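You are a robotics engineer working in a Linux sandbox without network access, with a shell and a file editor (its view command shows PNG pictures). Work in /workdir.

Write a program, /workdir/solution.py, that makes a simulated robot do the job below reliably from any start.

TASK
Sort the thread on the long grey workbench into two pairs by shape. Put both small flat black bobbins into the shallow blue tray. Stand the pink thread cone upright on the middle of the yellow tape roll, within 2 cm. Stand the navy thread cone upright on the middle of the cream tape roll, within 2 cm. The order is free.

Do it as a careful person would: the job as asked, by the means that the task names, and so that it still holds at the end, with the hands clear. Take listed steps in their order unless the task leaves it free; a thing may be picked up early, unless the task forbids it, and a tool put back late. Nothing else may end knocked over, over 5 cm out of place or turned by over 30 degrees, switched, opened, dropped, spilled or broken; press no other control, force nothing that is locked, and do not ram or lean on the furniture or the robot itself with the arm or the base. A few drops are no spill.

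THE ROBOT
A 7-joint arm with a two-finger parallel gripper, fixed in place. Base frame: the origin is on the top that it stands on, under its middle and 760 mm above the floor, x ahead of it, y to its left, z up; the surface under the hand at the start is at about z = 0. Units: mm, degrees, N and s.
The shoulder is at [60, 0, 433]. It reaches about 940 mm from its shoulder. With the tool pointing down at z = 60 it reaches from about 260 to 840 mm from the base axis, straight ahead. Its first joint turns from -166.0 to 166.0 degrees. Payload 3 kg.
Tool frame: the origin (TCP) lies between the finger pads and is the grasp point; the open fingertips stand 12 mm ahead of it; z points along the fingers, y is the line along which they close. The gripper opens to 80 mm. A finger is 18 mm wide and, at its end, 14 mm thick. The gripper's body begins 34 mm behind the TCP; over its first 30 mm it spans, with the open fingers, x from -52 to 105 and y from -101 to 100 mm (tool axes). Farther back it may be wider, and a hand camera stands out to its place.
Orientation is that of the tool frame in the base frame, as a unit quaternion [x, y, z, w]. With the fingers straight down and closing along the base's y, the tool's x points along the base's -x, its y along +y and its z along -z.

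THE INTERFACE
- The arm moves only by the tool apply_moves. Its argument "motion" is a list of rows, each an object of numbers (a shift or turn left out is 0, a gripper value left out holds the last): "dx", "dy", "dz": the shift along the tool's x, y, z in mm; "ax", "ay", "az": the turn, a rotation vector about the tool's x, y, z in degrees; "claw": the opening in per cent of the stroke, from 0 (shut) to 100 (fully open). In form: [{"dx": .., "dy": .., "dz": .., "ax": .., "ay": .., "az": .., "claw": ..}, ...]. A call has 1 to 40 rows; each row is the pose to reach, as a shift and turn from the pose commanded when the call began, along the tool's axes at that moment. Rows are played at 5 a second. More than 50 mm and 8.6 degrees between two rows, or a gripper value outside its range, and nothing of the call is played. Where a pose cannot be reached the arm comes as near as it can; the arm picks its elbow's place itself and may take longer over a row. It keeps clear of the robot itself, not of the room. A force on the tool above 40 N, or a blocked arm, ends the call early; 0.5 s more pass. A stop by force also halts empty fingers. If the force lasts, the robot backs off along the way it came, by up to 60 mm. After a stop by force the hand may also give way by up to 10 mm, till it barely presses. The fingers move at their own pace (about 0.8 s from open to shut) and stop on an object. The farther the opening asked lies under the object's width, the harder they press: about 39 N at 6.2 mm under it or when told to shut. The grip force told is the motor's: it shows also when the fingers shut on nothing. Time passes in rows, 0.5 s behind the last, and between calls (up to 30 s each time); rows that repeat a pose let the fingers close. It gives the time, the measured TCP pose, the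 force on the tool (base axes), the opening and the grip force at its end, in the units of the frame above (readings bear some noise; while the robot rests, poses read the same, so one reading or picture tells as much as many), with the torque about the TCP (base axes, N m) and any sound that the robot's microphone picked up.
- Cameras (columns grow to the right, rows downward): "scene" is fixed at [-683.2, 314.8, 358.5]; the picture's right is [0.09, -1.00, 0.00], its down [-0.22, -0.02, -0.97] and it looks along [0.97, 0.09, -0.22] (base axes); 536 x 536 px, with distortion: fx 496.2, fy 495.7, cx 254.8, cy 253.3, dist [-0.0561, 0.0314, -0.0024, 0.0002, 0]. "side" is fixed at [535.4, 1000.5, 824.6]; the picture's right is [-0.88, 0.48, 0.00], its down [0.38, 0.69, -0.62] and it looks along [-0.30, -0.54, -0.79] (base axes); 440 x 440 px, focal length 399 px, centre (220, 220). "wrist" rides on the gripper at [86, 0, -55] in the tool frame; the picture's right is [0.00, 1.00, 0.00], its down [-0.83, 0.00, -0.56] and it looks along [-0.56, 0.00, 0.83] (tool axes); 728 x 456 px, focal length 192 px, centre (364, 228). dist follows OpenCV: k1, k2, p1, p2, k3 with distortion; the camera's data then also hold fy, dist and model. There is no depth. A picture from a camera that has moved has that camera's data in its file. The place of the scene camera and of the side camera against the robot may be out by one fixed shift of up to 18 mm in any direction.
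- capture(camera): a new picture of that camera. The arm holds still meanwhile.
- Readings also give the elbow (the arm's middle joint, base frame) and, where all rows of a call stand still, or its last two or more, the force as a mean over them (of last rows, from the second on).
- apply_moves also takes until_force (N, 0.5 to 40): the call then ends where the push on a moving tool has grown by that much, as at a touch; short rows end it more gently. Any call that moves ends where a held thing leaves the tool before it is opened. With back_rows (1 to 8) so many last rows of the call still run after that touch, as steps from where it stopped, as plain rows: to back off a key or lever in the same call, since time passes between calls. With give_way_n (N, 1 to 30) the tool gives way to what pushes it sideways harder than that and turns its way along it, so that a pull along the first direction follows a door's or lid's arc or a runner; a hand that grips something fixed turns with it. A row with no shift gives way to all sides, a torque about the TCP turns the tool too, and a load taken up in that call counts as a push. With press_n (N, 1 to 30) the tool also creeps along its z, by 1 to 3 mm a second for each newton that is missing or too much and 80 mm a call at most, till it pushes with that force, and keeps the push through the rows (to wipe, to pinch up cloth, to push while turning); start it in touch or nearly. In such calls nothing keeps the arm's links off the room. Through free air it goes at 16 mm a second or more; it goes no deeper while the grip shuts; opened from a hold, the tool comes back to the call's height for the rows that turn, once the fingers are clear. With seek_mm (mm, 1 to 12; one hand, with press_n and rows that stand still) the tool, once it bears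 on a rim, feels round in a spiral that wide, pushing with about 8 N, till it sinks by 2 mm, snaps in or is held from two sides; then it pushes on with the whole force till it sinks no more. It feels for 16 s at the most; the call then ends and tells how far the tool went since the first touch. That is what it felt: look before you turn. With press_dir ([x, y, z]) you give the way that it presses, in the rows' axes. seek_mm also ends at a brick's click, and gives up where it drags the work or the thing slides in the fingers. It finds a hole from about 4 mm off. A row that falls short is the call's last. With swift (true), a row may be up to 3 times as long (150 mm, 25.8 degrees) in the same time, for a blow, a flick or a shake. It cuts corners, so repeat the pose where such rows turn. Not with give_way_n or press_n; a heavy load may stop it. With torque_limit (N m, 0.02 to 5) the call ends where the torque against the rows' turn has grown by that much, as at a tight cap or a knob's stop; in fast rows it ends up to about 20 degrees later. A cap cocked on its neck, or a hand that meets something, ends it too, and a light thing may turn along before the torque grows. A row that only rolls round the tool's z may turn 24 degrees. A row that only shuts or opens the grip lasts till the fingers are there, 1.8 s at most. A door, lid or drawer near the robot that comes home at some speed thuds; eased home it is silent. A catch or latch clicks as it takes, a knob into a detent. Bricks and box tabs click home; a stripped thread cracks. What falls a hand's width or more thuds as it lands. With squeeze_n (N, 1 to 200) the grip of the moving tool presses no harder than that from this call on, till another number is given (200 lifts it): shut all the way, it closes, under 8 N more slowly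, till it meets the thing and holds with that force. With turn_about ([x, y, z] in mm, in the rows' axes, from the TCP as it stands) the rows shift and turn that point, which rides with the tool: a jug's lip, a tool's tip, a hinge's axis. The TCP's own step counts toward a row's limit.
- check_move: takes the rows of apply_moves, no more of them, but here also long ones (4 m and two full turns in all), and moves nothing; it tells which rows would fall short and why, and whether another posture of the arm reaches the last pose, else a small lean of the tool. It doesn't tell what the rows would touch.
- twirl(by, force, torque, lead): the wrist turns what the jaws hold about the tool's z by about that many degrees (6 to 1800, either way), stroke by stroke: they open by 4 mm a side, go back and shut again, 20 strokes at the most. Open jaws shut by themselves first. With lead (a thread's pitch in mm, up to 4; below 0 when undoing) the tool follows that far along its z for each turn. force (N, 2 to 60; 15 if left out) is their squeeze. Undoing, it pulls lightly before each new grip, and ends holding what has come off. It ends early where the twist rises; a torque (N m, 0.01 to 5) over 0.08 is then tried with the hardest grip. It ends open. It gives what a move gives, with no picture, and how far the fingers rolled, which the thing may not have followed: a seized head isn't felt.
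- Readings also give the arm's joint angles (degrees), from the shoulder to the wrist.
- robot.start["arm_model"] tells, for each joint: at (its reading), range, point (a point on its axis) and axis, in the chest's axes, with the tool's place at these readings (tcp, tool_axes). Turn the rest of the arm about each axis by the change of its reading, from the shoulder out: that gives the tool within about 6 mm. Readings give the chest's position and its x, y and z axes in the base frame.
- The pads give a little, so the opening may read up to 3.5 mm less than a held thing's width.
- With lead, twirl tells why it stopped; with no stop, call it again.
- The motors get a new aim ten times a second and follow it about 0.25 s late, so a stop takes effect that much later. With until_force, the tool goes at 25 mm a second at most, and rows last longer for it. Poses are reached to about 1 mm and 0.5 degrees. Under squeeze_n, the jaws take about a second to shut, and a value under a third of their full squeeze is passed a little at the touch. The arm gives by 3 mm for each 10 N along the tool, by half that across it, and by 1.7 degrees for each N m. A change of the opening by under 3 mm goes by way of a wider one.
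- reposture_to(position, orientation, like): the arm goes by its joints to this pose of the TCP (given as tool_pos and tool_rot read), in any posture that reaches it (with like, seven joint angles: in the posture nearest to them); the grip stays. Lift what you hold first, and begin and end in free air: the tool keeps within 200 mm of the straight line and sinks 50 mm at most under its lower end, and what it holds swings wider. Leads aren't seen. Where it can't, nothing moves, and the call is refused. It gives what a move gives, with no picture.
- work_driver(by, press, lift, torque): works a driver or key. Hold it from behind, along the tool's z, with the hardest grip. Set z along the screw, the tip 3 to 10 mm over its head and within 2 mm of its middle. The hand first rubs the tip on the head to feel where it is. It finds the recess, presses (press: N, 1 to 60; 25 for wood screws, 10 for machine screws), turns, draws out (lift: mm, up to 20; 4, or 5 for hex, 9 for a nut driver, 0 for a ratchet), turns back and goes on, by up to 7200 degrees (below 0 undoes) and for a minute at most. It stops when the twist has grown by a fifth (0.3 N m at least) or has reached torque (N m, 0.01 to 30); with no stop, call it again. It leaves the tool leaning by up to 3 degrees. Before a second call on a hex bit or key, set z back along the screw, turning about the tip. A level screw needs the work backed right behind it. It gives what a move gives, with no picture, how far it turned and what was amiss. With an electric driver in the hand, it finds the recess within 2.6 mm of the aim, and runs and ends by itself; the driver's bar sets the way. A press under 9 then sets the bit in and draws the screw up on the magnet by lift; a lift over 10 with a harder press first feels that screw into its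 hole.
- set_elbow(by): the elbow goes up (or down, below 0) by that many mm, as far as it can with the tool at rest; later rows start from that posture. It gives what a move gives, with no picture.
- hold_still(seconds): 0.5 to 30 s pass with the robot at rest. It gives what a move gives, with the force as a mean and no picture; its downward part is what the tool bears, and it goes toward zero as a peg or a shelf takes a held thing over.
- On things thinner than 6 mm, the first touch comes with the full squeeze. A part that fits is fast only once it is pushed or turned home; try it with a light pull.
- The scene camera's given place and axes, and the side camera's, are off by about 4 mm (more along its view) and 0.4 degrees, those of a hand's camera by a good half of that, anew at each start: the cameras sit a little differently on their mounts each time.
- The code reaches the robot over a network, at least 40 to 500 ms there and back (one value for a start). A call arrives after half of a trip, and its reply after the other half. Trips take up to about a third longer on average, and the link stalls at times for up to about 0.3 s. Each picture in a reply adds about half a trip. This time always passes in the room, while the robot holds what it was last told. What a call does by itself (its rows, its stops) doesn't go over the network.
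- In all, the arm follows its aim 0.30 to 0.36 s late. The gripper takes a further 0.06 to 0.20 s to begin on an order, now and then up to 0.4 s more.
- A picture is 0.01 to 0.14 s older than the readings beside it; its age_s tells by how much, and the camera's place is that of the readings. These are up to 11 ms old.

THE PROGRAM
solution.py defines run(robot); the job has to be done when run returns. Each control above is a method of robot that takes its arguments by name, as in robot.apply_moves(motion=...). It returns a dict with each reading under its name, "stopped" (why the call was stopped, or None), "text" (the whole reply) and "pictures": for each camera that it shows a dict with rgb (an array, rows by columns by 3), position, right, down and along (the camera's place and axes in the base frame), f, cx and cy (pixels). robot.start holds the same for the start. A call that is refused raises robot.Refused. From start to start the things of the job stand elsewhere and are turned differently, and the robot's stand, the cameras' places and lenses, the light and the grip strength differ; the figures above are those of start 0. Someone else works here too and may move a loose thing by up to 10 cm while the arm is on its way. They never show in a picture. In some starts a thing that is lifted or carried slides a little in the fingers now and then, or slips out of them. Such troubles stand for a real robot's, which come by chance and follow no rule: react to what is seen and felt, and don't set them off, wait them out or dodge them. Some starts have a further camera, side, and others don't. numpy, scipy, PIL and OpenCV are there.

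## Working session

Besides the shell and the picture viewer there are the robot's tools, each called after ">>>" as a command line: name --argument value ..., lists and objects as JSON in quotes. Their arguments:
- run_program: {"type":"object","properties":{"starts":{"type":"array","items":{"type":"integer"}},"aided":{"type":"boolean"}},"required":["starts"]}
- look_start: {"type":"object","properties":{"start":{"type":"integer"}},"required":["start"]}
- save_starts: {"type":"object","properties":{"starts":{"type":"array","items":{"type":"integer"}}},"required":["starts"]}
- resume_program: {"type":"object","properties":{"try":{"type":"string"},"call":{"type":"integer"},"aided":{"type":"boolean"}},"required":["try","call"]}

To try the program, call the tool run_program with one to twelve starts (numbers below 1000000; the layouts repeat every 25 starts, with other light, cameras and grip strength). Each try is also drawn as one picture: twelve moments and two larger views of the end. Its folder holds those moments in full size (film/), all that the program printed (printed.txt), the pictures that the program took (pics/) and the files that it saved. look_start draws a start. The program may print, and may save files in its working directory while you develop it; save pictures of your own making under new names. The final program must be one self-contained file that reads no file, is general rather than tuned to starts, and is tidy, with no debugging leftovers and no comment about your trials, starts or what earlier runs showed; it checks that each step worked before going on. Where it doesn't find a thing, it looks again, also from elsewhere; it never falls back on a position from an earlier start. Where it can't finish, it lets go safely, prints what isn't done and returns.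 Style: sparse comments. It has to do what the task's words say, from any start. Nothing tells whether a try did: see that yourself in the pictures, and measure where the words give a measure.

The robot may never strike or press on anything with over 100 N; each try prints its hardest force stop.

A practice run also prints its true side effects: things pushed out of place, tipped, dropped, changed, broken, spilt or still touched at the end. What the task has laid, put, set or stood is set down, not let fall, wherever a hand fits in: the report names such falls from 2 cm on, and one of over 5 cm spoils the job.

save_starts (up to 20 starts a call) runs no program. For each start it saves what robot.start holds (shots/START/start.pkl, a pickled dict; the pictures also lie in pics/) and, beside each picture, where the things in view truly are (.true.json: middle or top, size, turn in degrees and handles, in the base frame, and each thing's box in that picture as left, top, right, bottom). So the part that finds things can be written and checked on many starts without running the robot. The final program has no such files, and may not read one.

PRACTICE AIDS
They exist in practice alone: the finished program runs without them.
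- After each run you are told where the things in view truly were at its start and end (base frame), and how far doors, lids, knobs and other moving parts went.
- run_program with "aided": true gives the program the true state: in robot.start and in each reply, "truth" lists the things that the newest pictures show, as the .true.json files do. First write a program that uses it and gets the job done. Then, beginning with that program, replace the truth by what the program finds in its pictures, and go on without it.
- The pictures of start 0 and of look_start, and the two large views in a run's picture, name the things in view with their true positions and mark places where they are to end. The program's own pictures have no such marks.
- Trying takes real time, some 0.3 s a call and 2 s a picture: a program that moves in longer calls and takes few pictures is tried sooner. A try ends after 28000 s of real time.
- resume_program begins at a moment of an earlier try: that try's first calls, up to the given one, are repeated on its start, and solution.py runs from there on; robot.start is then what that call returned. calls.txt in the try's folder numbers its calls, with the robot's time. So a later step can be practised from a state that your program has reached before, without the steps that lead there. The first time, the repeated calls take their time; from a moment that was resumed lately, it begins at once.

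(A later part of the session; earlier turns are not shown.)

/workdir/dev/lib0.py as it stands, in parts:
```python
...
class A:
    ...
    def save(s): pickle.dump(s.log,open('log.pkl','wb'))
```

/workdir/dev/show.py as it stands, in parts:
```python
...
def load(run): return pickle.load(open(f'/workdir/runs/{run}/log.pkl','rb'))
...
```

>>> run_program --starts '[348,349,350,351,352,353,354,355,356,357,358,359]' --aided false

```text
start 348: the program ran to its end; ended at 233 s after 124 calls; force stops 0; side effects: none; picture: runs/054_start348/film.png
truly, at the start (base frame, mm): full bobbin middle [620.0, 417.0, 5.0], turned -176.0 degrees; bobbin tray top [684.0, 94.0, 2.0], turned -135.0 degrees; full bobbin middle [427.0, 214.0, 5.0], turned 56.0 degrees; pink thread cone middle [565.0, 340.0, 55.0], turned -168.0 degrees; yellow tape roll middle [745.0, 360.0, 7.0], turned 129.0 degrees; navy thread cone middle [347.0, 179.0, 55.0], turned -134.0 degrees; masking tape roll middle [366.0, -15.0, 23.0], turned 160.0 degrees; thread spool middle [578.0, 200.0, 22.0], turned -135.0 degrees; bobbin tray middle [684.0, 94.0, 8.0], turned -135.0 degrees
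truly, at the end (base frame, mm): full bobbin middle [672.0, 103.0, 9.0], turned 123.0 degrees; bobbin tray top [684.0, 94.0, 2.0], turned -135.0 degrees; full bobbin middle [694.0, 85.0, 9.0], turned -24.0 degrees; pink thread cone middle [746.0, 360.0, 68.0], turned -175.0 degrees; yellow tape roll middle [745.0, 360.0, 7.0], turned 129.0 degrees; navy thread cone middle [365.0, -15.0, 99.0], turned -164.0 degrees; masking tape roll middle [366.0, -15.0, 23.0], turned 160.0 degrees; bobbin tray middle [684.0, 94.0, 8.0], turned -135.0 degrees; thread spool middle [578.0, 200.0, 22.0], turned -135.0 degrees
Done: both bobbins lie in the tray and both cones stand on their rolls.

start 349: the program ran to its end; ended at 197 s after 133 calls; force stops 0; side effects: none; picture: runs/054_start349/film.png
truly, at the start (base frame, mm): full bobbin middle [479.0, 313.0, 5.0], turned -126.0 degrees; bobbin tray top [513.0, 211.0, 2.0], turned -52.0 degrees; full bobbin middle [347.0, 165.0, 5.0], turned 119.0 degrees; pink thread cone middle [453.0, 443.0, 55.0], turned -69.0 degrees; yellow tape roll middle [680.0, 491.0, 7.0], turned -9.0 degrees; navy thread cone middle [303.0, 285.0, 55.0], turned 160.0 degrees; masking tape roll middle [397.0, 37.0, 23.0], turned 20.0 degrees; bobbin tray middle [513.0, 211.0, 8.0], turned -52.0 degrees; thread spool middle [438.0, 297.0, 22.0], turned -135.0 degrees
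truly, at the end (base frame, mm): full bobbin middle [505.0, 203.0, 9.0], turned 120.0 degrees; bobbin tray top [514.0, 211.0, 2.0], turned -52.0 degrees; full bobbin middle [527.0, 221.0, 9.0], turned 89.0 degrees; pink thread cone middle [681.0, 491.0, 68.0], turned -69.0 degrees; yellow tape roll middle [681.0, 491.0, 7.0], turned -9.0 degrees; navy thread cone middle [396.0, 37.0, 99.0], turned 115.0 degrees; masking tape roll middle [397.0, 37.0, 23.0], turned 20.0 degrees; bobbin tray middle [514.0, 211.0, 8.0], turned -52.0 degrees; thread spool middle [438.0, 297.0, 22.0], turned -135.0 degrees
Done: both bobbins lie in the tray and both cones stand on their rolls.

start 350: the program ran to its end; ended at 218 s after 126 calls; force stops 0; side effects: none; picture: runs/054_start350/film.png
truly, at the start (base frame, mm): full bobbin middle [21.0, 339.0, 5.0], turned 129.0 degrees; bobbin tray top [383.0, 654.0, 2.0], turned 125.0 degrees; full bobbin middle [300.0, 628.0, 5.0], turned 0.0 degrees; pink thread cone middle [244.0, 503.0, 55.0], turned -88.0 degrees; yellow tape roll middle [182.0, 362.0, 7.0], turned 4.0 degrees; navy thread cone middle [541.0, 697.0, 55.0], turned -110.0 degrees; masking tape roll middle [349.0, 824.0, 23.0], turned 45.0 degrees
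truly, at the end (base frame, mm): full bobbin middle [371.0, 647.0, 9.0], turned 24.0 degrees; bobbin tray top [383.0, 655.0, 2.0], turned 125.0 degrees; full bobbin middle [394.0, 661.0, 9.0], turned 83.0 degrees; pink thread cone middle [182.0, 364.0, 68.0], turned -90.0 degrees; yellow tape roll middle [182.0, 363.0, 7.0], turned 4.0 degrees; navy thread cone middle [350.0, 824.0, 99.0], turned -95.0 degrees; masking tape roll middle [350.0, 824.0, 23.0], turned 45.0 degrees; thread spool middle [335.0, 584.0, 22.0], turned 45.0 degrees; bobbin tray middle [383.0, 655.0, 8.0], turned 125.0 degrees
Done: both bobbins lie in the tray and both cones stand on their rolls.

start 351: the program ran to its end; ended at 293 s after 178 calls; force stops 0; side effects: none; picture: runs/054_start351/film.png
truly, at the start (base frame, mm): full bobbin middle [379.0, 110.0, 5.0], turned -82.0 degrees; bobbin tray top [414.0, 551.0, 2.0], turned 43.0 degrees; full bobbin middle [571.0, 361.0, 5.0], turned 99.0 degrees; pink thread cone middle [588.0, 250.0, 55.0], turned -89.0 degrees; yellow tape roll middle [281.0, 397.0, 7.0], turned 47.0 degrees; navy thread cone middle [632.0, 610.0, 55.0], turned 3.0 degrees; masking tape roll middle [667.0, 428.0, 23.0], turned -99.0 degrees; thread spool middle [464.0, 322.0, 22.0], turned 45.0 degrees
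truly, at the end (base frame, mm): full bobbin middle [408.0, 559.0, 9.0], turned 20.0 degrees; bobbin tray top [414.0, 552.0, 2.0], turned 43.0 degrees; full bobbin middle [423.0, 540.0, 9.0], turned 174.0 degrees; pink thread cone middle [281.0, 399.0, 68.0], turned -52.0 degrees; yellow tape roll middle [281.0, 397.0, 7.0], turned 47.0 degrees; navy thread cone middle [666.0, 427.0, 99.0], turned 9.0 degrees; masking tape roll middle [667.0, 428.0, 23.0], turned -99.0 degrees; thread spool middle [464.0, 322.0, 22.0], turned 45.0 degrees; bobbin tray middle [414.0, 552.0, 8.0], turned 43.0 degrees
Trouble with the navy cone: stopped in row 9: the held thing left the tool; the commanded pose is now the measured one. Looking again.
Trouble with the navy cone: stopped in row 9: the held thing left the tool; the commanded pose is now the measured one. Looking again.
Done: both bobbins lie in the tray and both cones stand on their rolls.

start 352: the program ran to its end; ended at 210 s after 151 calls; force stops 0; side effects: none; picture: runs/054_start352/film.png
truly, at the start (base frame, mm): full bobbin middle [325.0, 35.0, 5.0], turned 39.0 degrees; bobbin tray top [432.0, 422.0, 2.0], turned 31.0 degrees; full bobbin middle [557.0, 446.0, 5.0], turned 75.0 degrees; pink thread cone middle [526.0, 223.0, 55.0], turned 173.0 degrees; yellow tape roll middle [307.0, 187.0, 7.0], turned 6.0 degrees; navy thread cone middle [649.0, 369.0, 55.0], turned -100.0 degrees; masking tape roll middle [610.0, 688.0, 23.0], turned 121.0 degrees; thread spool middle [521.0, 379.0, 22.0], turned 45.0 degrees; bobbin tray middle [432.0, 422.0, 8.0], turned 31.0 degrees
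truly, at the end (base frame, mm): full bobbin middle [425.0, 434.0, 9.0], turned 159.0 degrees; bobbin tray top [433.0, 423.0, 2.0], turned 31.0 degrees; full bobbin middle [440.0, 410.0, 9.0], turned 123.0 degrees; pink thread cone middle [308.0, 187.0, 68.0], turned -173.0 degrees; yellow tape roll middle [307.0, 187.0, 7.0], turned 6.0 degrees; navy thread cone middle [610.0, 688.0, 99.0], turned -108.0 degrees; masking tape roll middle [611.0, 688.0, 23.0], turned 121.0 degrees; thread spool middle [521.0, 379.0, 22.0], turned 45.0 degrees; bobbin tray middle [433.0, 423.0, 8.0], turned 31.0 degrees
Trouble with the pink cone: stopped in row 9: the held thing left the tool; the commanded pose is now the measured one. Looking again.
Done: both bobbins lie in the tray and both cones stand on their rolls.

start 353: the program ran to its end; ended at 239 s after 138 calls; force stops 0; side effects: none; picture: runs/054_start353/film.png
truly, at the start (base frame, mm): full bobbin middle [321.0, -11.0, 5.0], turned 9.0 degrees; bobbin tray top [507.0, 236.0, 2.0], turned -3.0 degrees; full bobbin middle [483.0, 171.0, 5.0], turned 96.0 degrees; pink thread cone middle [621.0, 58.0, 55.0], turned 107.0 degrees; yellow tape roll middle [111.0, 299.0, 7.0], turned -48.0 degrees; navy thread cone middle [929.0, 6.0, 55.0], turned -124.0 degrees; masking tape roll middle [665.0, 274.0, 23.0], turned -166.0 degrees; thread spool middle [524.0, 100.0, 22.0], turned 0.0 degrees
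truly, at the end (base frame, mm): full bobbin middle [506.0, 222.0, 9.0], turned 99.0 degrees; bobbin tray top [507.0, 236.0, 2.0], turned -3.0 degrees; full bobbin middle [509.0, 248.0, 9.0], turned 159.0 degrees; pink thread cone middle [110.0, 301.0, 68.0], turned 175.0 degrees; yellow tape roll middle [111.0, 299.0, 7.0], turned -48.0 degrees; navy thread cone middle [666.0, 274.0, 99.0], turned -131.0 degrees; masking tape roll middle [665.0, 274.0, 23.0], turned -166.0 degrees; thread spool middle [524.0, 100.0, 22.0], turned 0.0 degrees; bobbin tray middle [507.0, 236.0, 8.0], turned -3.0 degrees
Done: both bobbins lie in the tray and both cones stand on their rolls.

start 354: the program ran to its end; ended at 211 s after 123 calls; force stops 0; side effects: none; picture: runs/054_start354/film.png
truly, at the start (base frame, mm): full bobbin middle [269.0, -147.0, 5.0], turned -86.0 degrees; bobbin tray top [555.0, -22.0, 2.0], turned 163.0 degrees; full bobbin middle [598.0, -100.0, 5.0], turned 16.0 degrees; pink thread cone middle [621.0, -257.0, 55.0], turned 132.0 degrees; yellow tape roll middle [358.0, 117.0, 7.0], turned -90.0 degrees; navy thread cone middle [899.0, -29.0, 55.0], turned -5.0 degrees; masking tape roll middle [797.0, -190.0, 23.0], turned -33.0 degrees; bobbin tray middle [555.0, -22.0, 8.0], turned 163.0 degrees; thread spool middle [550.0, -194.0, 22.0], turned 0.0 degrees
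truly, at the end (base frame, mm): full bobbin middle [560.0, -11.0, 9.0], turned 34.0 degrees; bobbin tray top [555.0, -22.0, 2.0], turned 163.0 degrees; full bobbin middle [550.0, -37.0, 9.0], turned 166.0 degrees; pink thread cone middle [358.0, 118.0, 68.0], turned 171.0 degrees; yellow tape roll middle [358.0, 117.0, 7.0], turned -90.0 degrees; navy thread cone middle [798.0, -190.0, 99.0], turned -13.0 degrees; masking tape roll middle [798.0, -190.0, 23.0], turned -33.0 degrees; thread spool middle [550.0, -194.0, 22.0], turned 0.0 degrees; bobbin tray middle [555.0, -22.0, 8.0], turned 163.0 degrees
Done: both bobbins lie in the tray and both cones stand on their rolls.

start 355: the program ran to its end; ended at 265 s after 171 calls; force stops 0; side effects: none; picture: runs/054_start355/film.png
truly, at the start (base frame, mm): full bobbin middle [306.0, 234.0, 5.0], turned -83.0 degrees; bobbin tray top [515.0, 680.0, 2.0], turned -53.0 degrees; full bobbin middle [753.0, 477.0, 5.0], turned 67.0 degrees; pink thread cone middle [485.0, 370.0, 55.0], turned 101.0 degrees; yellow tape roll middle [412.0, 289.0, 7.0], turned 145.0 degrees; navy thread cone middle [618.0, 496.0, 55.0], turned -121.0 degrees; masking tape roll middle [697.0, 563.0, 23.0], turned 123.0 degrees
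truly, at the end (base frame, mm): full bobbin middle [503.0, 673.0, 9.0], turned -36.0 degrees; bobbin tray top [515.0, 680.0, 2.0], turned -53.0 degrees; full bobbin middle [525.0, 690.0, 9.0], turned 52.0 degrees; pink thread cone middle [414.0, 290.0, 68.0], turned 102.0 degrees; yellow tape roll middle [412.0, 289.0, 7.0], turned 145.0 degrees; navy thread cone middle [697.0, 562.0, 99.0], turned -117.0 degrees; masking tape roll middle [697.0, 563.0, 23.0], turned 123.0 degrees; thread spool middle [541.0, 470.0, 22.0], turned 45.0 degrees; bobbin tray middle [515.0, 680.0, 8.0], turned -53.0 degrees
Trouble with the navy cone: stopped in row 5: the held thing left the tool; the commanded pose is now the measured one. Looking again.
Done: both bobbins lie in the tray and both cones stand on their rolls.

start 356: the program ran to its end; ended at 217 s after 133 calls; force stops 0; side effects: none; picture: runs/054_start356/film.png
truly, at the start (base frame, mm): full bobbin middle [131.0, 724.0, 5.0], turned 64.0 degrees; bobbin tray top [397.0, 500.0, 2.0], turned -90.0 degrees; full bobbin middle [268.0, 216.0, 5.0], turned 1.0 degrees; pink thread cone middle [300.0, 797.0, 55.0], turned -142.0 degrees; yellow tape roll middle [281.0, 638.0, 7.0], turned 153.0 degrees; navy thread cone middle [146.0, 308.0, 55.0], turned -161.0 degrees; masking tape roll middle [407.0, 320.0, 23.0], turned -90.0 degrees
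truly, at the end (base frame, mm): full bobbin middle [384.0, 499.0, 9.0], turned -24.0 degrees; bobbin tray top [397.0, 500.0, 2.0], turned -90.0 degrees; full bobbin middle [411.0, 500.0, 9.0], turned -23.0 degrees; pink thread cone middle [282.0, 639.0, 68.0], turned -142.0 degrees; yellow tape roll middle [281.0, 638.0, 7.0], turned 153.0 degrees; navy thread cone middle [407.0, 320.0, 99.0], turned 168.0 degrees; masking tape roll middle [407.0, 320.0, 23.0], turned -90.0 degrees; bobbin tray middle [397.0, 500.0, 8.0], turned -90.0 degrees; thread spool middle [247.0, 500.0, 22.0], turned -90.0 degrees
Done: both bobbins lie in the tray and both cones stand on their rolls.

start 357: the program ran to its end; ended at 185 s after 123 calls; force stops 0; side effects: none; picture: runs/054_start357/film.png
truly, at the start (base frame, mm): full bobbin middle [251.0, 400.0, 5.0], turned 57.0 degrees; bobbin tray top [469.0, 190.0, 2.0], turned 144.0 degrees; full bobbin middle [681.0, 412.0, 5.0], turned 157.0 degrees; pink thread cone middle [339.0, 103.0, 55.0], turned -130.0 degrees; yellow tape roll middle [344.0, 351.0, 7.0], turned 131.0 degrees; navy thread cone middle [592.0, 282.0, 55.0], turned 89.0 degrees; masking tape roll middle [552.0, 655.0, 23.0], turned -30.0 degrees; thread spool middle [420.0, 279.0, 22.0], turned 45.0 degrees; bobbin tray middle [469.0, 190.0, 8.0], turned 144.0 degrees
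truly, at the end (base frame, mm): full bobbin middle [461.0, 178.0, 9.0], turned 48.0 degrees; bobbin tray top [469.0, 190.0, 2.0], turned 144.0 degrees; full bobbin middle [479.0, 202.0, 9.0], turned -165.0 degrees; pink thread cone middle [343.0, 352.0, 68.0], turned -108.0 degrees; yellow tape roll middle [344.0, 351.0, 7.0], turned 131.0 degrees; navy thread cone middle [553.0, 656.0, 99.0], turned 111.0 degrees; masking tape roll middle [552.0, 656.0, 23.0], turned -30.0 degrees; thread spool middle [420.0, 279.0, 22.0], turned 45.0 degrees; bobbin tray middle [469.0, 190.0, 8.0], turned 144.0 degrees
Done: both bobbins lie in the tray and both cones stand on their rolls.

start 358: the program ran to its end; ended at 234 s after 147 calls; force stops 0; side effects: none; picture: runs/054_start358/film.png
truly, at the start (base frame, mm): full bobbin middle [580.0, 20.0, 5.0], turned 116.0 degrees; bobbin tray top [399.0, -54.0, 2.0], turned -139.0 degrees; full bobbin middle [280.0, 206.0, 5.0], turned -82.0 degrees; pink thread cone middle [785.0, 138.0, 55.0], turned 40.0 degrees; yellow tape roll middle [826.0, -85.0, 7.0], turned -6.0 degrees; navy thread cone middle [249.0, 296.0, 55.0], turned 91.0 degrees; masking tape roll middle [494.0, 82.0, 23.0], turned -63.0 degrees; thread spool middle [500.0, 274.0, 22.0], turned 180.0 degrees; bobbin tray middle [399.0, -54.0, 8.0], turned -139.0 degrees
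truly, at the end (base frame, mm): full bobbin middle [406.0, -63.0, 9.0], turned 66.0 degrees; bobbin tray top [399.0, -54.0, 2.0], turned -139.0 degrees; full bobbin middle [390.0, -42.0, 9.0], turned 13.0 degrees; pink thread cone middle [826.0, -86.0, 68.0], turned 32.0 degrees; yellow tape roll middle [826.0, -85.0, 7.0], turned -6.0 degrees; navy thread cone middle [494.0, 82.0, 99.0], turned 50.0 degrees; masking tape roll middle [494.0, 82.0, 23.0], turned -63.0 degrees; bobbin tray middle [399.0, -54.0, 8.0], turned -139.0 degrees
Trouble with the navy cone: stopped in row 17: the held thing left the tool; the commanded pose is now the measured one. Looking again.
Done: both bobbins lie in the tray and both cones stand on their rolls.

start 359: the program ran to its end; ended at 230 s after 127 calls; force stops 0; side effects: none; picture: runs/054_start359/film.png
truly, at the start (base frame, mm): full bobbin middle [600.0, 324.0, 5.0], turned -89.0 degrees; bobbin tray top [734.0, 185.0, 2.0], turned -135.0 degrees; full bobbin middle [520.0, 272.0, 5.0], turned 77.0 degrees; pink thread cone middle [551.0, 484.0, 55.0], turned -121.0 degrees; yellow tape roll middle [759.0, 427.0, 7.0], turned 139.0 degrees; navy thread cone middle [431.0, 203.0, 55.0], turned -161.0 degrees; masking tape roll middle [566.0, 153.0, 23.0], turned -109.0 degrees; thread spool middle [628.0, 291.0, 22.0], turned -135.0 degrees
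truly, at the end (base frame, mm): full bobbin middle [725.0, 195.0, 9.0], turned -81.0 degrees; bobbin tray top [735.0, 186.0, 2.0], turned -135.0 degrees; full bobbin middle [745.0, 174.0, 9.0], turned 146.0 degrees; pink thread cone middle [761.0, 429.0, 68.0], turned -128.0 degrees; yellow tape roll middle [760.0, 428.0, 7.0], turned 139.0 degrees; navy thread cone middle [565.0, 152.0, 99.0], turned 169.0 degrees; masking tape roll middle [566.0, 153.0, 23.0], turned -109.0 degrees; bobbin tray middle [735.0, 186.0, 8.0], turned -135.0 degrees; thread spool middle [628.0, 291.0, 22.0], turned -135.0 degrees
Done: both bobbins lie in the tray and both cones stand on their rolls.
```

>>> run_program --starts '[360,361,362,363,364,365,366,367,368,369,370,371]' --aided false

```text
start 360: the program ran to its end; ended at 179 s after 134 calls; force stops 0; side effects: none; picture: runs/055_start360/film.png
truly, at the start (base frame, mm): full bobbin middle [460.0, 588.0, 5.0], turned 69.0 degrees; bobbin tray top [461.0, 184.0, 2.0], turned 84.0 degrees; full bobbin middle [338.0, 426.0, 5.0], turned -146.0 degrees; pink thread cone middle [674.0, 594.0, 55.0], turned -21.0 degrees; yellow tape roll middle [735.0, 487.0, 7.0], turned 137.0 degrees; navy thread cone middle [274.0, 117.0, 55.0], turned -100.0 degrees; masking tape roll middle [366.0, 9.0, 23.0], turned -27.0 degrees; bobbin tray middle [461.0, 184.0, 8.0], turned 84.0 degrees
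truly, at the end (base frame, mm): full bobbin middle [477.0, 184.0, 9.0], turned 25.0 degrees; bobbin tray top [461.0, 184.0, 2.0], turned 84.0 degrees; full bobbin middle [446.0, 185.0, 9.0], turned 159.0 degrees; pink thread cone middle [736.0, 488.0, 68.0], turned -28.0 degrees; yellow tape roll middle [735.0, 487.0, 7.0], turned 137.0 degrees; navy thread cone middle [366.0, 9.0, 99.0], turned -123.0 degrees; masking tape roll middle [366.0, 9.0, 23.0], turned -27.0 degrees; thread spool middle [492.0, 351.0, 22.0], turned -135.0 degrees; bobbin tray middle [461.0, 184.0, 8.0], turned 84.0 degrees
Done: both bobbins lie in the tray and both cones stand on their rolls.

start 361: the program ran to its end; ended at 199 s after 125 calls; force stops 0; side effects: none; picture: runs/055_start361/film.png
truly, at the start (base frame, mm): full bobbin middle [554.0, -145.0, 5.0], turned 79.0 degrees; bobbin tray top [500.0, -408.0, 2.0], turned 180.0 degrees; full bobbin middle [445.0, -222.0, 5.0], turned -148.0 degrees; pink thread cone middle [767.0, -181.0, 55.0], turned -12.0 degrees; yellow tape roll middle [812.0, -286.0, 7.0], turned 79.0 degrees; navy thread cone middle [421.0, -123.0, 55.0], turned -173.0 degrees; masking tape roll middle [143.0, -300.0, 23.0], turned -114.0 degrees; thread spool middle [500.0, -258.0, 22.0], turned 180.0 degrees; bobbin tray middle [500.0, -408.0, 8.0], turned 180.0 degrees
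truly, at the end (base frame, mm): full bobbin middle [500.0, -395.0, 9.0], turned 139.0 degrees; bobbin tray top [500.0, -409.0, 2.0], turned 180.0 degrees; full bobbin middle [501.0, -422.0, 9.0], turned 159.0 degrees; pink thread cone middle [814.0, -287.0, 68.0], turned -12.0 degrees; yellow tape roll middle [812.0, -287.0, 7.0], turned 79.0 degrees; navy thread cone middle [143.0, -300.0, 99.0], turned 142.0 degrees; masking tape roll middle [143.0, -300.0, 23.0], turned -114.0 degrees; bobbin tray middle [500.0, -409.0, 8.0], turned 180.0 degrees; thread spool middle [500.0, -258.0, 22.0], turned 180.0 degrees
Done: both bobbins lie in the tray and both cones stand on their rolls.

start 362: the program ran to its end; ended at 169 s after 118 calls; force stops 0; side effects: none; picture: runs/055_start362/film.png
truly, at the start (base frame, mm): full bobbin middle [239.0, 294.0, 5.0], turned 138.0 degrees; bobbin tray top [476.0, 269.0, 2.0], turned 35.0 degrees; full bobbin middle [439.0, 9.0, 5.0], turned 19.0 degrees; pink thread cone middle [325.0, 266.0, 55.0], turned 40.0 degrees; yellow tape roll middle [262.0, 124.0, 7.0], turned -104.0 degrees; navy thread cone middle [906.0, 59.0, 55.0], turned 13.0 degrees; masking tape roll middle [747.0, 263.0, 23.0], turned 161.0 degrees; thread spool middle [501.0, 100.0, 22.0], turned 0.0 degrees; bobbin tray middle [476.0, 269.0, 8.0], turned 35.0 degrees
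truly, at the end (base frame, mm): full bobbin middle [483.0, 258.0, 9.0], turned -172.0 degrees; bobbin tray top [476.0, 269.0, 2.0], turned 35.0 degrees; full bobbin middle [469.0, 277.0, 9.0], turned 126.0 degrees; pink thread cone middle [263.0, 125.0, 68.0], turned 32.0 degrees; yellow tape roll middle [262.0, 124.0, 7.0], turned -104.0 degrees; navy thread cone middle [748.0, 263.0, 99.0], turned 21.0 degrees; masking tape roll middle [747.0, 263.0, 23.0], turned 161.0 degrees; thread spool middle [501.0, 100.0, 22.0], turned 0.0 degrees; bobbin tray middle [476.0, 269.0, 8.0], turned 35.0 degrees
Done: both bobbins lie in the tray and both cones stand on their rolls.

start 363: the program ran to its end; ended at 293 s after 189 calls; force stops 0; side effects: none; picture: runs/055_start363/film.png
truly, at the start (base frame, mm): full bobbin middle [127.0, -226.0, 5.0], turned -10.0 degrees; bobbin tray top [535.0, -196.0, 2.0], turned -35.0 degrees; full bobbin middle [447.0, -598.0, 5.0], turned 76.0 degrees; pink thread cone middle [221.0, -309.0, 55.0], turned 40.0 degrees; yellow tape roll middle [229.0, 4.0, 7.0], turned 171.0 degrees; navy thread cone middle [603.0, -649.0, 55.0], turned 125.0 degrees; masking tape roll middle [752.0, -471.0, 23.0], turned 71.0 degrees; thread spool middle [385.0, -315.0, 22.0], turned -45.0 degrees; bobbin tray middle [535.0, -196.0, 8.0], turned -35.0 degrees
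truly, at the end (base frame, mm): full bobbin middle [542.0, -186.0, 9.0], turned 95.0 degrees; bobbin tray top [535.0, -196.0, 2.0], turned -35.0 degrees; full bobbin middle [525.0, -208.0, 9.0], turned -165.0 degrees; pink thread cone middle [230.0, 5.0, 68.0], turned 113.0 degrees; yellow tape roll middle [229.0, 4.0, 7.0], turned 171.0 degrees; navy thread cone middle [752.0, -472.0, 99.0], turned 140.0 degrees; masking tape roll middle [752.0, -472.0, 23.0], turned 71.0 degrees; thread spool middle [385.0, -315.0, 22.0], turned -45.0 degrees; bobbin tray middle [535.0, -196.0, 8.0], turned -35.0 degrees
Trouble with the pink cone: stopped in row 14: the held thing left the tool; the commanded pose is now the measured one. Looking again.
Trouble with the navy cone: stopped in row 8: the held thing left the tool; the commanded pose is now the measured one. Looking again.
Done: both bobbins lie in the tray and both cones stand on their rolls.

start 364: the program ran to its end; ended at 197 s after 153 calls; force stops 0; side effects: none; picture: runs/055_start364/film.png
truly, at the start (base frame, mm): full bobbin middle [349.0, 175.0, 5.0], turned 74.0 degrees; bobbin tray top [404.0, 272.0, 2.0], turned -114.0 degrees; full bobbin middle [719.0, 119.0, 5.0], turned 118.0 degrees; pink thread cone middle [333.0, 91.0, 55.0], turned 100.0 degrees; yellow tape roll middle [170.0, 289.0, 7.0], turned -73.0 degrees; navy thread cone middle [745.0, 222.0, 55.0], turned -70.0 degrees; masking tape roll middle [680.0, 429.0, 23.0], turned 0.0 degrees; thread spool middle [500.0, 269.0, 22.0], turned 0.0 degrees; bobbin tray middle [404.0, 272.0, 8.0], turned -114.0 degrees
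truly, at the end (base frame, mm): full bobbin middle [416.0, 268.0, 9.0], turned -8.0 degrees; bobbin tray top [405.0, 272.0, 2.0], turned -114.0 degrees; full bobbin middle [393.0, 280.0, 9.0], turned 70.0 degrees; pink thread cone middle [170.0, 290.0, 68.0], turned 146.0 degrees; yellow tape roll middle [170.0, 289.0, 7.0], turned -73.0 degrees; navy thread cone middle [680.0, 429.0, 99.0], turned -55.0 degrees; masking tape roll middle [680.0, 429.0, 23.0], turned 0.0 degrees; thread spool middle [500.0, 269.0, 22.0], turned 0.0 degrees; bobbin tray middle [405.0, 272.0, 8.0], turned -114.0 degrees
Done: both bobbins lie in the tray and both cones stand on their rolls.

start 365: the program ran to its end; ended at 235 s after 126 calls; force stops 0; side effects: none; picture: runs/055_start365/film.png
truly, at the start (base frame, mm): full bobbin middle [351.0, 133.0, 5.0], turned -29.0 degrees; bobbin tray top [550.0, 386.0, 2.0], turned 0.0 degrees; full bobbin middle [634.0, 62.0, 5.0], turned 154.0 degrees; pink thread cone middle [213.0, 220.0, 55.0], turned 58.0 degrees; yellow tape roll middle [370.0, 396.0, 7.0], turned 0.0 degrees; navy thread cone middle [893.0, 208.0, 55.0], turned 59.0 degrees; masking tape roll middle [768.0, 206.0, 23.0], turned -162.0 degrees
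truly, at the end (base frame, mm): full bobbin middle [550.0, 370.0, 9.0], turned 37.0 degrees; bobbin tray top [550.0, 387.0, 2.0], turned 0.0 degrees; full bobbin middle [550.0, 398.0, 9.0], turned -123.0 degrees; pink thread cone middle [370.0, 397.0, 68.0], turned 66.0 degrees; yellow tape roll middle [370.0, 396.0, 7.0], turned 0.0 degrees; navy thread cone middle [768.0, 206.0, 99.0], turned 59.0 degrees; masking tape roll middle [768.0, 206.0, 23.0], turned -163.0 degrees; thread spool middle [550.0, 236.0, 22.0], turned 0.0 degrees; bobbin tray middle [550.0, 387.0, 8.0], turned 0.0 degrees
Done: both bobbins lie in the tray and both cones stand on their rolls.

start 366: the program ran to its end; ended at 174 s after 124 calls; force stops 0; side effects: none; picture: runs/055_start366/film.png
truly, at the start (base frame, mm): full bobbin middle [243.0, -642.0, 5.0], turned -44.0 degrees; bobbin tray top [214.0, -508.0, 2.0], turned 167.0 degrees; full bobbin middle [133.0, -460.0, 5.0], turned 134.0 degrees; pink thread cone middle [494.0, -716.0, 55.0], turned 76.0 degrees; yellow tape roll middle [445.0, -499.0, 7.0], turned -122.0 degrees; navy thread cone middle [262.0, -344.0, 55.0], turned 149.0 degrees; masking tape roll middle [19.0, -210.0, 23.0], turned 97.0 degrees; bobbin tray middle [214.0, -508.0, 8.0], turned 167.0 degrees
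truly, at the end (base frame, mm): full bobbin middle [209.0, -522.0, 9.0], turned -74.0 degrees; bobbin tray top [214.0, -508.0, 2.0], turned 167.0 degrees; full bobbin middle [215.0, -492.0, 9.0], turned 45.0 degrees; pink thread cone middle [447.0, -501.0, 68.0], turned 84.0 degrees; yellow tape roll middle [446.0, -499.0, 7.0], turned -122.0 degrees; navy thread cone middle [19.0, -210.0, 99.0], turned 111.0 degrees; masking tape roll middle [19.0, -210.0, 23.0], turned 97.0 degrees; thread spool middle [308.0, -450.0, 22.0], turned 135.0 degrees; bobbin tray middle [214.0, -508.0, 8.0], turned 167.0 degrees
Done: both bobbins lie in the tray and both cones stand on their rolls.

start 367: the program ran to its end; ended at 200 s after 134 calls; force stops 0; side effects: none; picture: runs/055_start367/film.png
truly, at the start (base frame, mm): full bobbin middle [-8.0, 278.0, 5.0], turned -168.0 degrees; bobbin tray top [190.0, 658.0, 2.0], turned 45.0 degrees; full bobbin middle [351.0, 584.0, 5.0], turned 20.0 degrees; pink thread cone middle [416.0, 494.0, 55.0], turned 168.0 degrees; yellow tape roll middle [111.0, 334.0, 7.0], turned -168.0 degrees; navy thread cone middle [484.0, 699.0, 55.0], turned -60.0 degrees; masking tape roll middle [310.0, 793.0, 23.0], turned 45.0 degrees; thread spool middle [296.0, 552.0, 22.0], turned 45.0 degrees
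truly, at the end (base frame, mm): full bobbin middle [181.0, 668.0, 9.0], turned -94.0 degrees; bobbin tray top [191.0, 660.0, 2.0], turned 45.0 degrees; full bobbin middle [201.0, 649.0, 9.0], turned 114.0 degrees; pink thread cone middle [112.0, 335.0, 68.0], turned 175.0 degrees; yellow tape roll middle [111.0, 334.0, 7.0], turned -168.0 degrees; navy thread cone middle [310.0, 792.0, 99.0], turned -52.0 degrees; masking tape roll middle [310.0, 793.0, 23.0], turned 45.0 degrees; thread spool middle [296.0, 552.0, 22.0], turned 45.0 degrees; bobbin tray middle [191.0, 660.0, 8.0], turned 45.0 degrees
Done: both bobbins lie in the tray and both cones stand on their rolls.

start 368: the program ran to its end; ended at 195 s after 125 calls; force stops 0; side effects: none; picture: runs/055_start368/film.png
truly, at the start (base frame, mm): full bobbin middle [223.0, 117.0, 5.0], turned -95.0 degrees; bobbin tray top [612.0, -95.0, 2.0], turned -45.0 degrees; full bobbin middle [616.0, -494.0, 5.0], turned -145.0 degrees; pink thread cone middle [366.0, -129.0, 55.0], turned -34.0 degrees; yellow tape roll middle [379.0, -16.0, 7.0], turned 43.0 degrees; navy thread cone middle [684.0, -466.0, 55.0], turned 143.0 degrees; masking tape roll middle [747.0, -215.0, 23.0], turned -45.0 degrees
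truly, at the end (base frame, mm): full bobbin middle [622.0, -85.0, 9.0], turned -79.0 degrees; bobbin tray top [613.0, -95.0, 2.0], turned -45.0 degrees; full bobbin middle [605.0, -104.0, 9.0], turned -55.0 degrees; pink thread cone middle [379.0, -15.0, 68.0], turned -19.0 degrees; yellow tape roll middle [379.0, -16.0, 7.0], turned 43.0 degrees; navy thread cone middle [747.0, -215.0, 99.0], turned 158.0 degrees; masking tape roll middle [747.0, -215.0, 23.0], turned -45.0 degrees; thread spool middle [506.0, -201.0, 22.0], turned -45.0 degrees; bobbin tray middle [613.0, -95.0, 8.0], turned -45.0 degrees
Done: both bobbins lie in the tray and both cones stand on their rolls.

start 369: the program ran to its end; ended at 228 s after 161 calls; force stops 0; side effects: none; picture: runs/055_start369/film.png
truly, at the start (base frame, mm): full bobbin middle [285.0, 105.0, 5.0], turned 148.0 degrees; bobbin tray top [474.0, 618.0, 2.0], turned -118.0 degrees; full bobbin middle [614.0, 204.0, 5.0], turned 139.0 degrees; pink thread cone middle [583.0, 271.0, 55.0], turned -146.0 degrees; yellow tape roll middle [429.0, 173.0, 7.0], turned -79.0 degrees; navy thread cone middle [537.0, 361.0, 55.0], turned -136.0 degrees; masking tape roll middle [671.0, 578.0, 23.0], turned -10.0 degrees; thread spool middle [454.0, 312.0, 22.0], turned 45.0 degrees
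truly, at the end (base frame, mm): full bobbin middle [463.0, 626.0, 9.0], turned 106.0 degrees; bobbin tray top [474.0, 618.0, 2.0], turned -118.0 degrees; full bobbin middle [489.0, 610.0, 9.0], turned -95.0 degrees; pink thread cone middle [431.0, 174.0, 68.0], turned 169.0 degrees; yellow tape roll middle [429.0, 173.0, 7.0], turned -79.0 degrees; navy thread cone middle [671.0, 579.0, 99.0], turned -136.0 degrees; masking tape roll middle [672.0, 578.0, 23.0], turned -10.0 degrees; thread spool middle [454.0, 312.0, 22.0], turned 45.0 degrees; bobbin tray middle [474.0, 618.0, 8.0], turned -118.0 degrees
Trouble: the first bobbin is no longer where it was. Looking again.
Done: both bobbins lie in the tray and both cones stand on their rolls.

start 370: the program ran to its end; ended at 228 s after 128 calls; force stops 0; side effects: none; picture: runs/055_start370/film.png
truly, at the start (base frame, mm): full bobbin middle [548.0, 293.0, 5.0], turned 172.0 degrees; bobbin tray top [653.0, 124.0, 2.0], turned -135.0 degrees; full bobbin middle [305.0, 249.0, 5.0], turned -37.0 degrees; pink thread cone middle [554.0, 436.0, 55.0], turned 19.0 degrees; yellow tape roll middle [738.0, 352.0, 7.0], turned 75.0 degrees; navy thread cone middle [451.0, 229.0, 55.0], turned 26.0 degrees; masking tape roll middle [429.0, 8.0, 23.0], turned -106.0 degrees
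truly, at the end (base frame, mm): full bobbin middle [663.0, 112.0, 9.0], turned 52.0 degrees; bobbin tray top [654.0, 125.0, 2.0], turned -135.0 degrees; full bobbin middle [643.0, 134.0, 9.0], turned 62.0 degrees; pink thread cone middle [740.0, 352.0, 68.0], turned 5.0 degrees; yellow tape roll middle [738.0, 352.0, 7.0], turned 75.0 degrees; navy thread cone middle [428.0, 7.0, 99.0], turned 3.0 degrees; masking tape roll middle [429.0, 8.0, 23.0], turned -106.0 degrees; bobbin tray middle [654.0, 125.0, 8.0], turned -135.0 degrees; thread spool middle [547.0, 231.0, 22.0], turned -135.0 degrees
Done: both bobbins lie in the tray and both cones stand on their rolls.

start 371: the program ran to its end; ended at 190 s after 129 calls; force stops 0; side effects: none; picture: runs/055_start371/film.png
truly, at the start (base frame, mm): full bobbin middle [836.0, 45.0, 5.0], turned 9.0 degrees; bobbin tray top [433.0, -299.0, 2.0], turned -153.0 degrees; full bobbin middle [659.0, -181.0, 5.0], turned -145.0 degrees; pink thread cone middle [571.0, -215.0, 55.0], turned 74.0 degrees; yellow tape roll middle [837.0, -77.0, 7.0], turned 49.0 degrees; navy thread cone middle [350.0, -131.0, 55.0], turned -53.0 degrees; masking tape roll middle [186.0, -268.0, 23.0], turned 131.0 degrees; bobbin tray middle [433.0, -299.0, 8.0], turned -153.0 degrees; thread spool middle [600.0, -140.0, 22.0], turned 180.0 degrees
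truly, at the end (base frame, mm): full bobbin middle [439.0, -311.0, 9.0], turned 174.0 degrees; bobbin tray top [434.0, -300.0, 2.0], turned -153.0 degrees; full bobbin middle [426.0, -290.0, 9.0], turned 154.0 degrees; pink thread cone middle [838.0, -77.0, 68.0], turned 142.0 degrees; yellow tape roll middle [837.0, -77.0, 7.0], turned 49.0 degrees; navy thread cone middle [185.0, -267.0, 99.0], turned -90.0 degrees; masking tape roll middle [186.0, -268.0, 23.0], turned 131.0 degrees; thread spool middle [600.0, -140.0, 22.0], turned 180.0 degrees; bobbin tray middle [434.0, -300.0, 8.0], turned -153.0 degrees
Done: both bobbins lie in the tray and both cones stand on their rolls.
```

>>> resume_program --try "047_start342" --call 27 --aided false

```text
start 342: the program ran to its end; ended at 411 s after 214 calls; force stops 0; side effects: none; picture: runs/056_start342/film.png
truly, at the start (base frame, mm): full bobbin middle [-8.0, 278.0, 5.0], turned -168.0 degrees; bobbin tray top [190.0, 658.0, 2.0], turned 45.0 degrees; full bobbin middle [351.0, 584.0, 5.0], turned 20.0 degrees; pink thread cone middle [417.0, 494.0, 55.0], turned 168.0 degrees; yellow tape roll middle [111.0, 334.0, 7.0], turned -168.0 degrees; navy thread cone middle [485.0, 699.0, 55.0], turned -60.0 degrees; masking tape roll middle [311.0, 793.0, 23.0], turned 45.0 degrees; thread spool middle [296.0, 552.0, 22.0], turned 45.0 degrees
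truly, at the end (base frame, mm): full bobbin middle [181.0, 669.0, 9.0], turned 143.0 degrees; bobbin tray top [191.0, 659.0, 2.0], turned 45.0 degrees; full bobbin middle [197.0, 651.0, 9.0], turned 115.0 degrees; pink thread cone middle [111.0, 334.0, 68.0], turned 165.0 degrees; yellow tape roll middle [111.0, 334.0, 7.0], turned -168.0 degrees; navy thread cone middle [311.0, 793.0, 99.0], turned -52.0 degrees; masking tape roll middle [311.0, 793.0, 23.0], turned 45.0 degrees; thread spool middle [296.0, 552.0, 22.0], turned 45.0 degrees; bobbin tray middle [191.0, 659.0, 8.0], turned 45.0 degrees
Trouble with the second bobbin: there is no way to set the second bobbin down. Looking again.
Trouble with the first bobbin: stopped in row 10: the held thing left the tool; the commanded pose is now the measured one. Looking again.
Done: both bobbins lie in the tray and both cones stand on their rolls.
```

>>> run_program --starts '[372]' --aided false

```text
start 372: the program ran to its end; ended at 204 s after 132 calls; force stops 0; side effects: none; picture: runs/057_start372/film.png
truly, at the start (base frame, mm): full bobbin middle [672.0, 63.0, 5.0], turned -21.0 degrees; bobbin tray top [567.0, -220.0, 2.0], turned -17.0 degrees; full bobbin middle [255.0, -57.0, 5.0], turned -7.0 degrees; pink thread cone middle [681.0, 142.0, 55.0], turned -102.0 degrees; yellow tape roll middle [929.0, -84.0, 7.0], turned 89.0 degrees; navy thread cone middle [316.0, -198.0, 55.0], turned 141.0 degrees; masking tape roll middle [173.0, -215.0, 23.0], turned -64.0 degrees; bobbin tray middle [567.0, -220.0, 8.0], turned -17.0 degrees
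truly, at the end (base frame, mm): full bobbin middle [562.0, -233.0, 9.0], turned 63.0 degrees; bobbin tray top [567.0, -220.0, 2.0], turned -17.0 degrees; full bobbin middle [569.0, -206.0, 9.0], turned 53.0 degrees; pink thread cone middle [930.0, -85.0, 68.0], turned -162.0 degrees; yellow tape roll middle [929.0, -84.0, 7.0], turned 89.0 degrees; navy thread cone middle [173.0, -215.0, 99.0], turned 118.0 degrees; masking tape roll middle [173.0, -215.0, 23.0], turned -64.0 degrees; bobbin tray middle [567.0, -220.0, 8.0], turned -17.0 degrees; thread spool middle [590.0, -50.0, 22.0], turned 180.0 degrees
Done: both bobbins lie in the tray and both cones stand on their rolls.
```

```bash
cd /workdir/runs/055_start369; python3 - <<'EOF'
from PIL import Image, ImageDraw
import glob,json
F=[f for f in sorted(glob.glob('pics/*_wrist.png')) if json.load(open(f[:-3]+'json'))['position'][2]<320]
W=Image.new('RGB',(290*5,182*((len(F)+4)//5)))
for k,f in enumerate(F):
    i=Image.open(f).convert('RGB').resize((290,182)); ImageDraw.Draw(i).text((2,2),f[5:8],fill=(255,255,0)); W.paste(i,((k%5)*290,(k//5)*182))
W.save('/workdir/pics/check_369.png')
EOF
cd /workdir; md5sum solution.py final_v4.py; grep -n "#" solution.py; grep -n "print(" solution.py
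```

```text
504dc31ed3206a44ff990d806b70b599  solution.py
504dc31ed3206a44ff990d806b70b599  final_v4.py
20:# Outlines of the round things as (radius, height) rings.
32:TAPER = 0.19  # width that a cone loses for each mm of height
40:# The way out from behind the stand's post: hand places with headings, then joint angles.
47:# Geometry
204:# Seeing
471:        # On its edge, a bobbin shows its black thread between glinting flanges.
706:# Planning. A hand pose is (x, y, z, heading, lean, tilt): the wrist camera looks along the heading,
707:# the tilt turns the fingers toward it, and the lean turns them about it.
993:# Acting
1141:        # Wherever a cone that has slid would push something, the grip is checked before each step.
1211:        # New things are fitted twice, the second time knowing what covers them.
1410:        # The foot spans the hole only just, so it tips in unless it is well centred.
1593:                print(f"Trouble{held}: {trouble}. Looking again.")
1603:        print(f"Not done: the {name} is not seen {place}.")
1605:        print("Done: both bobbins lie in the tray and both cones stand on their rolls.")
```

View /workdir/pics/check_369.png

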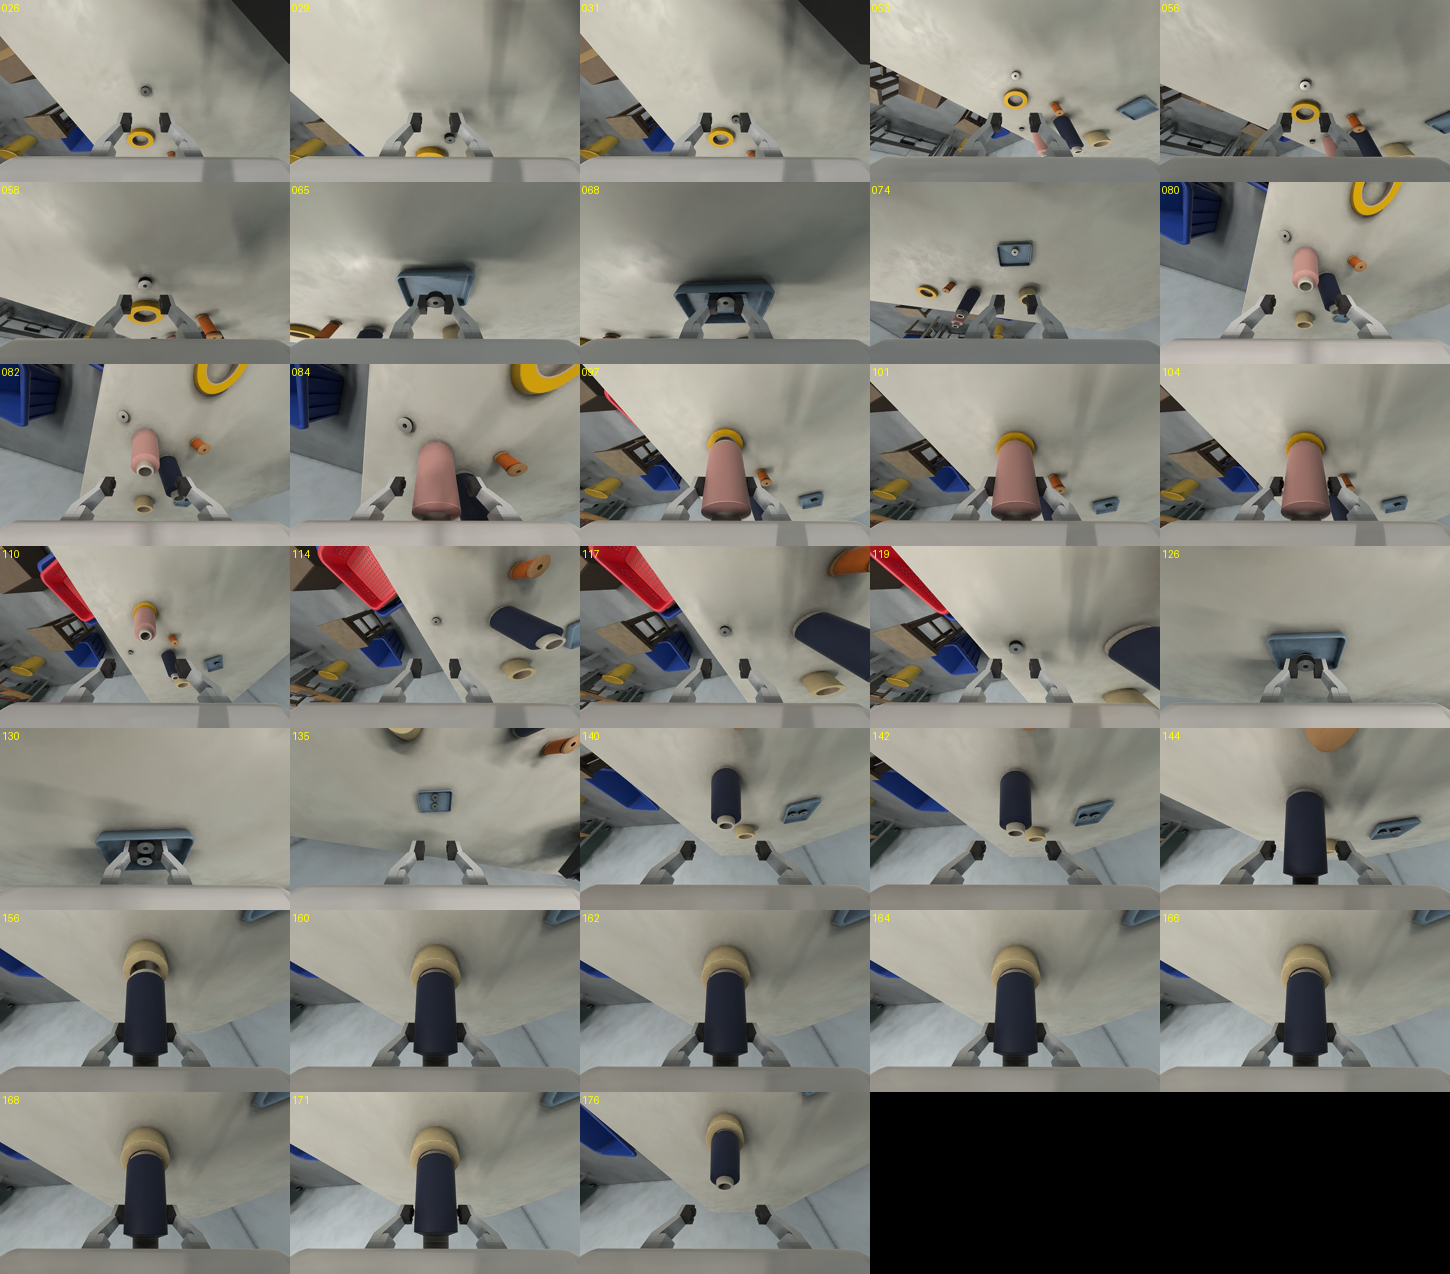

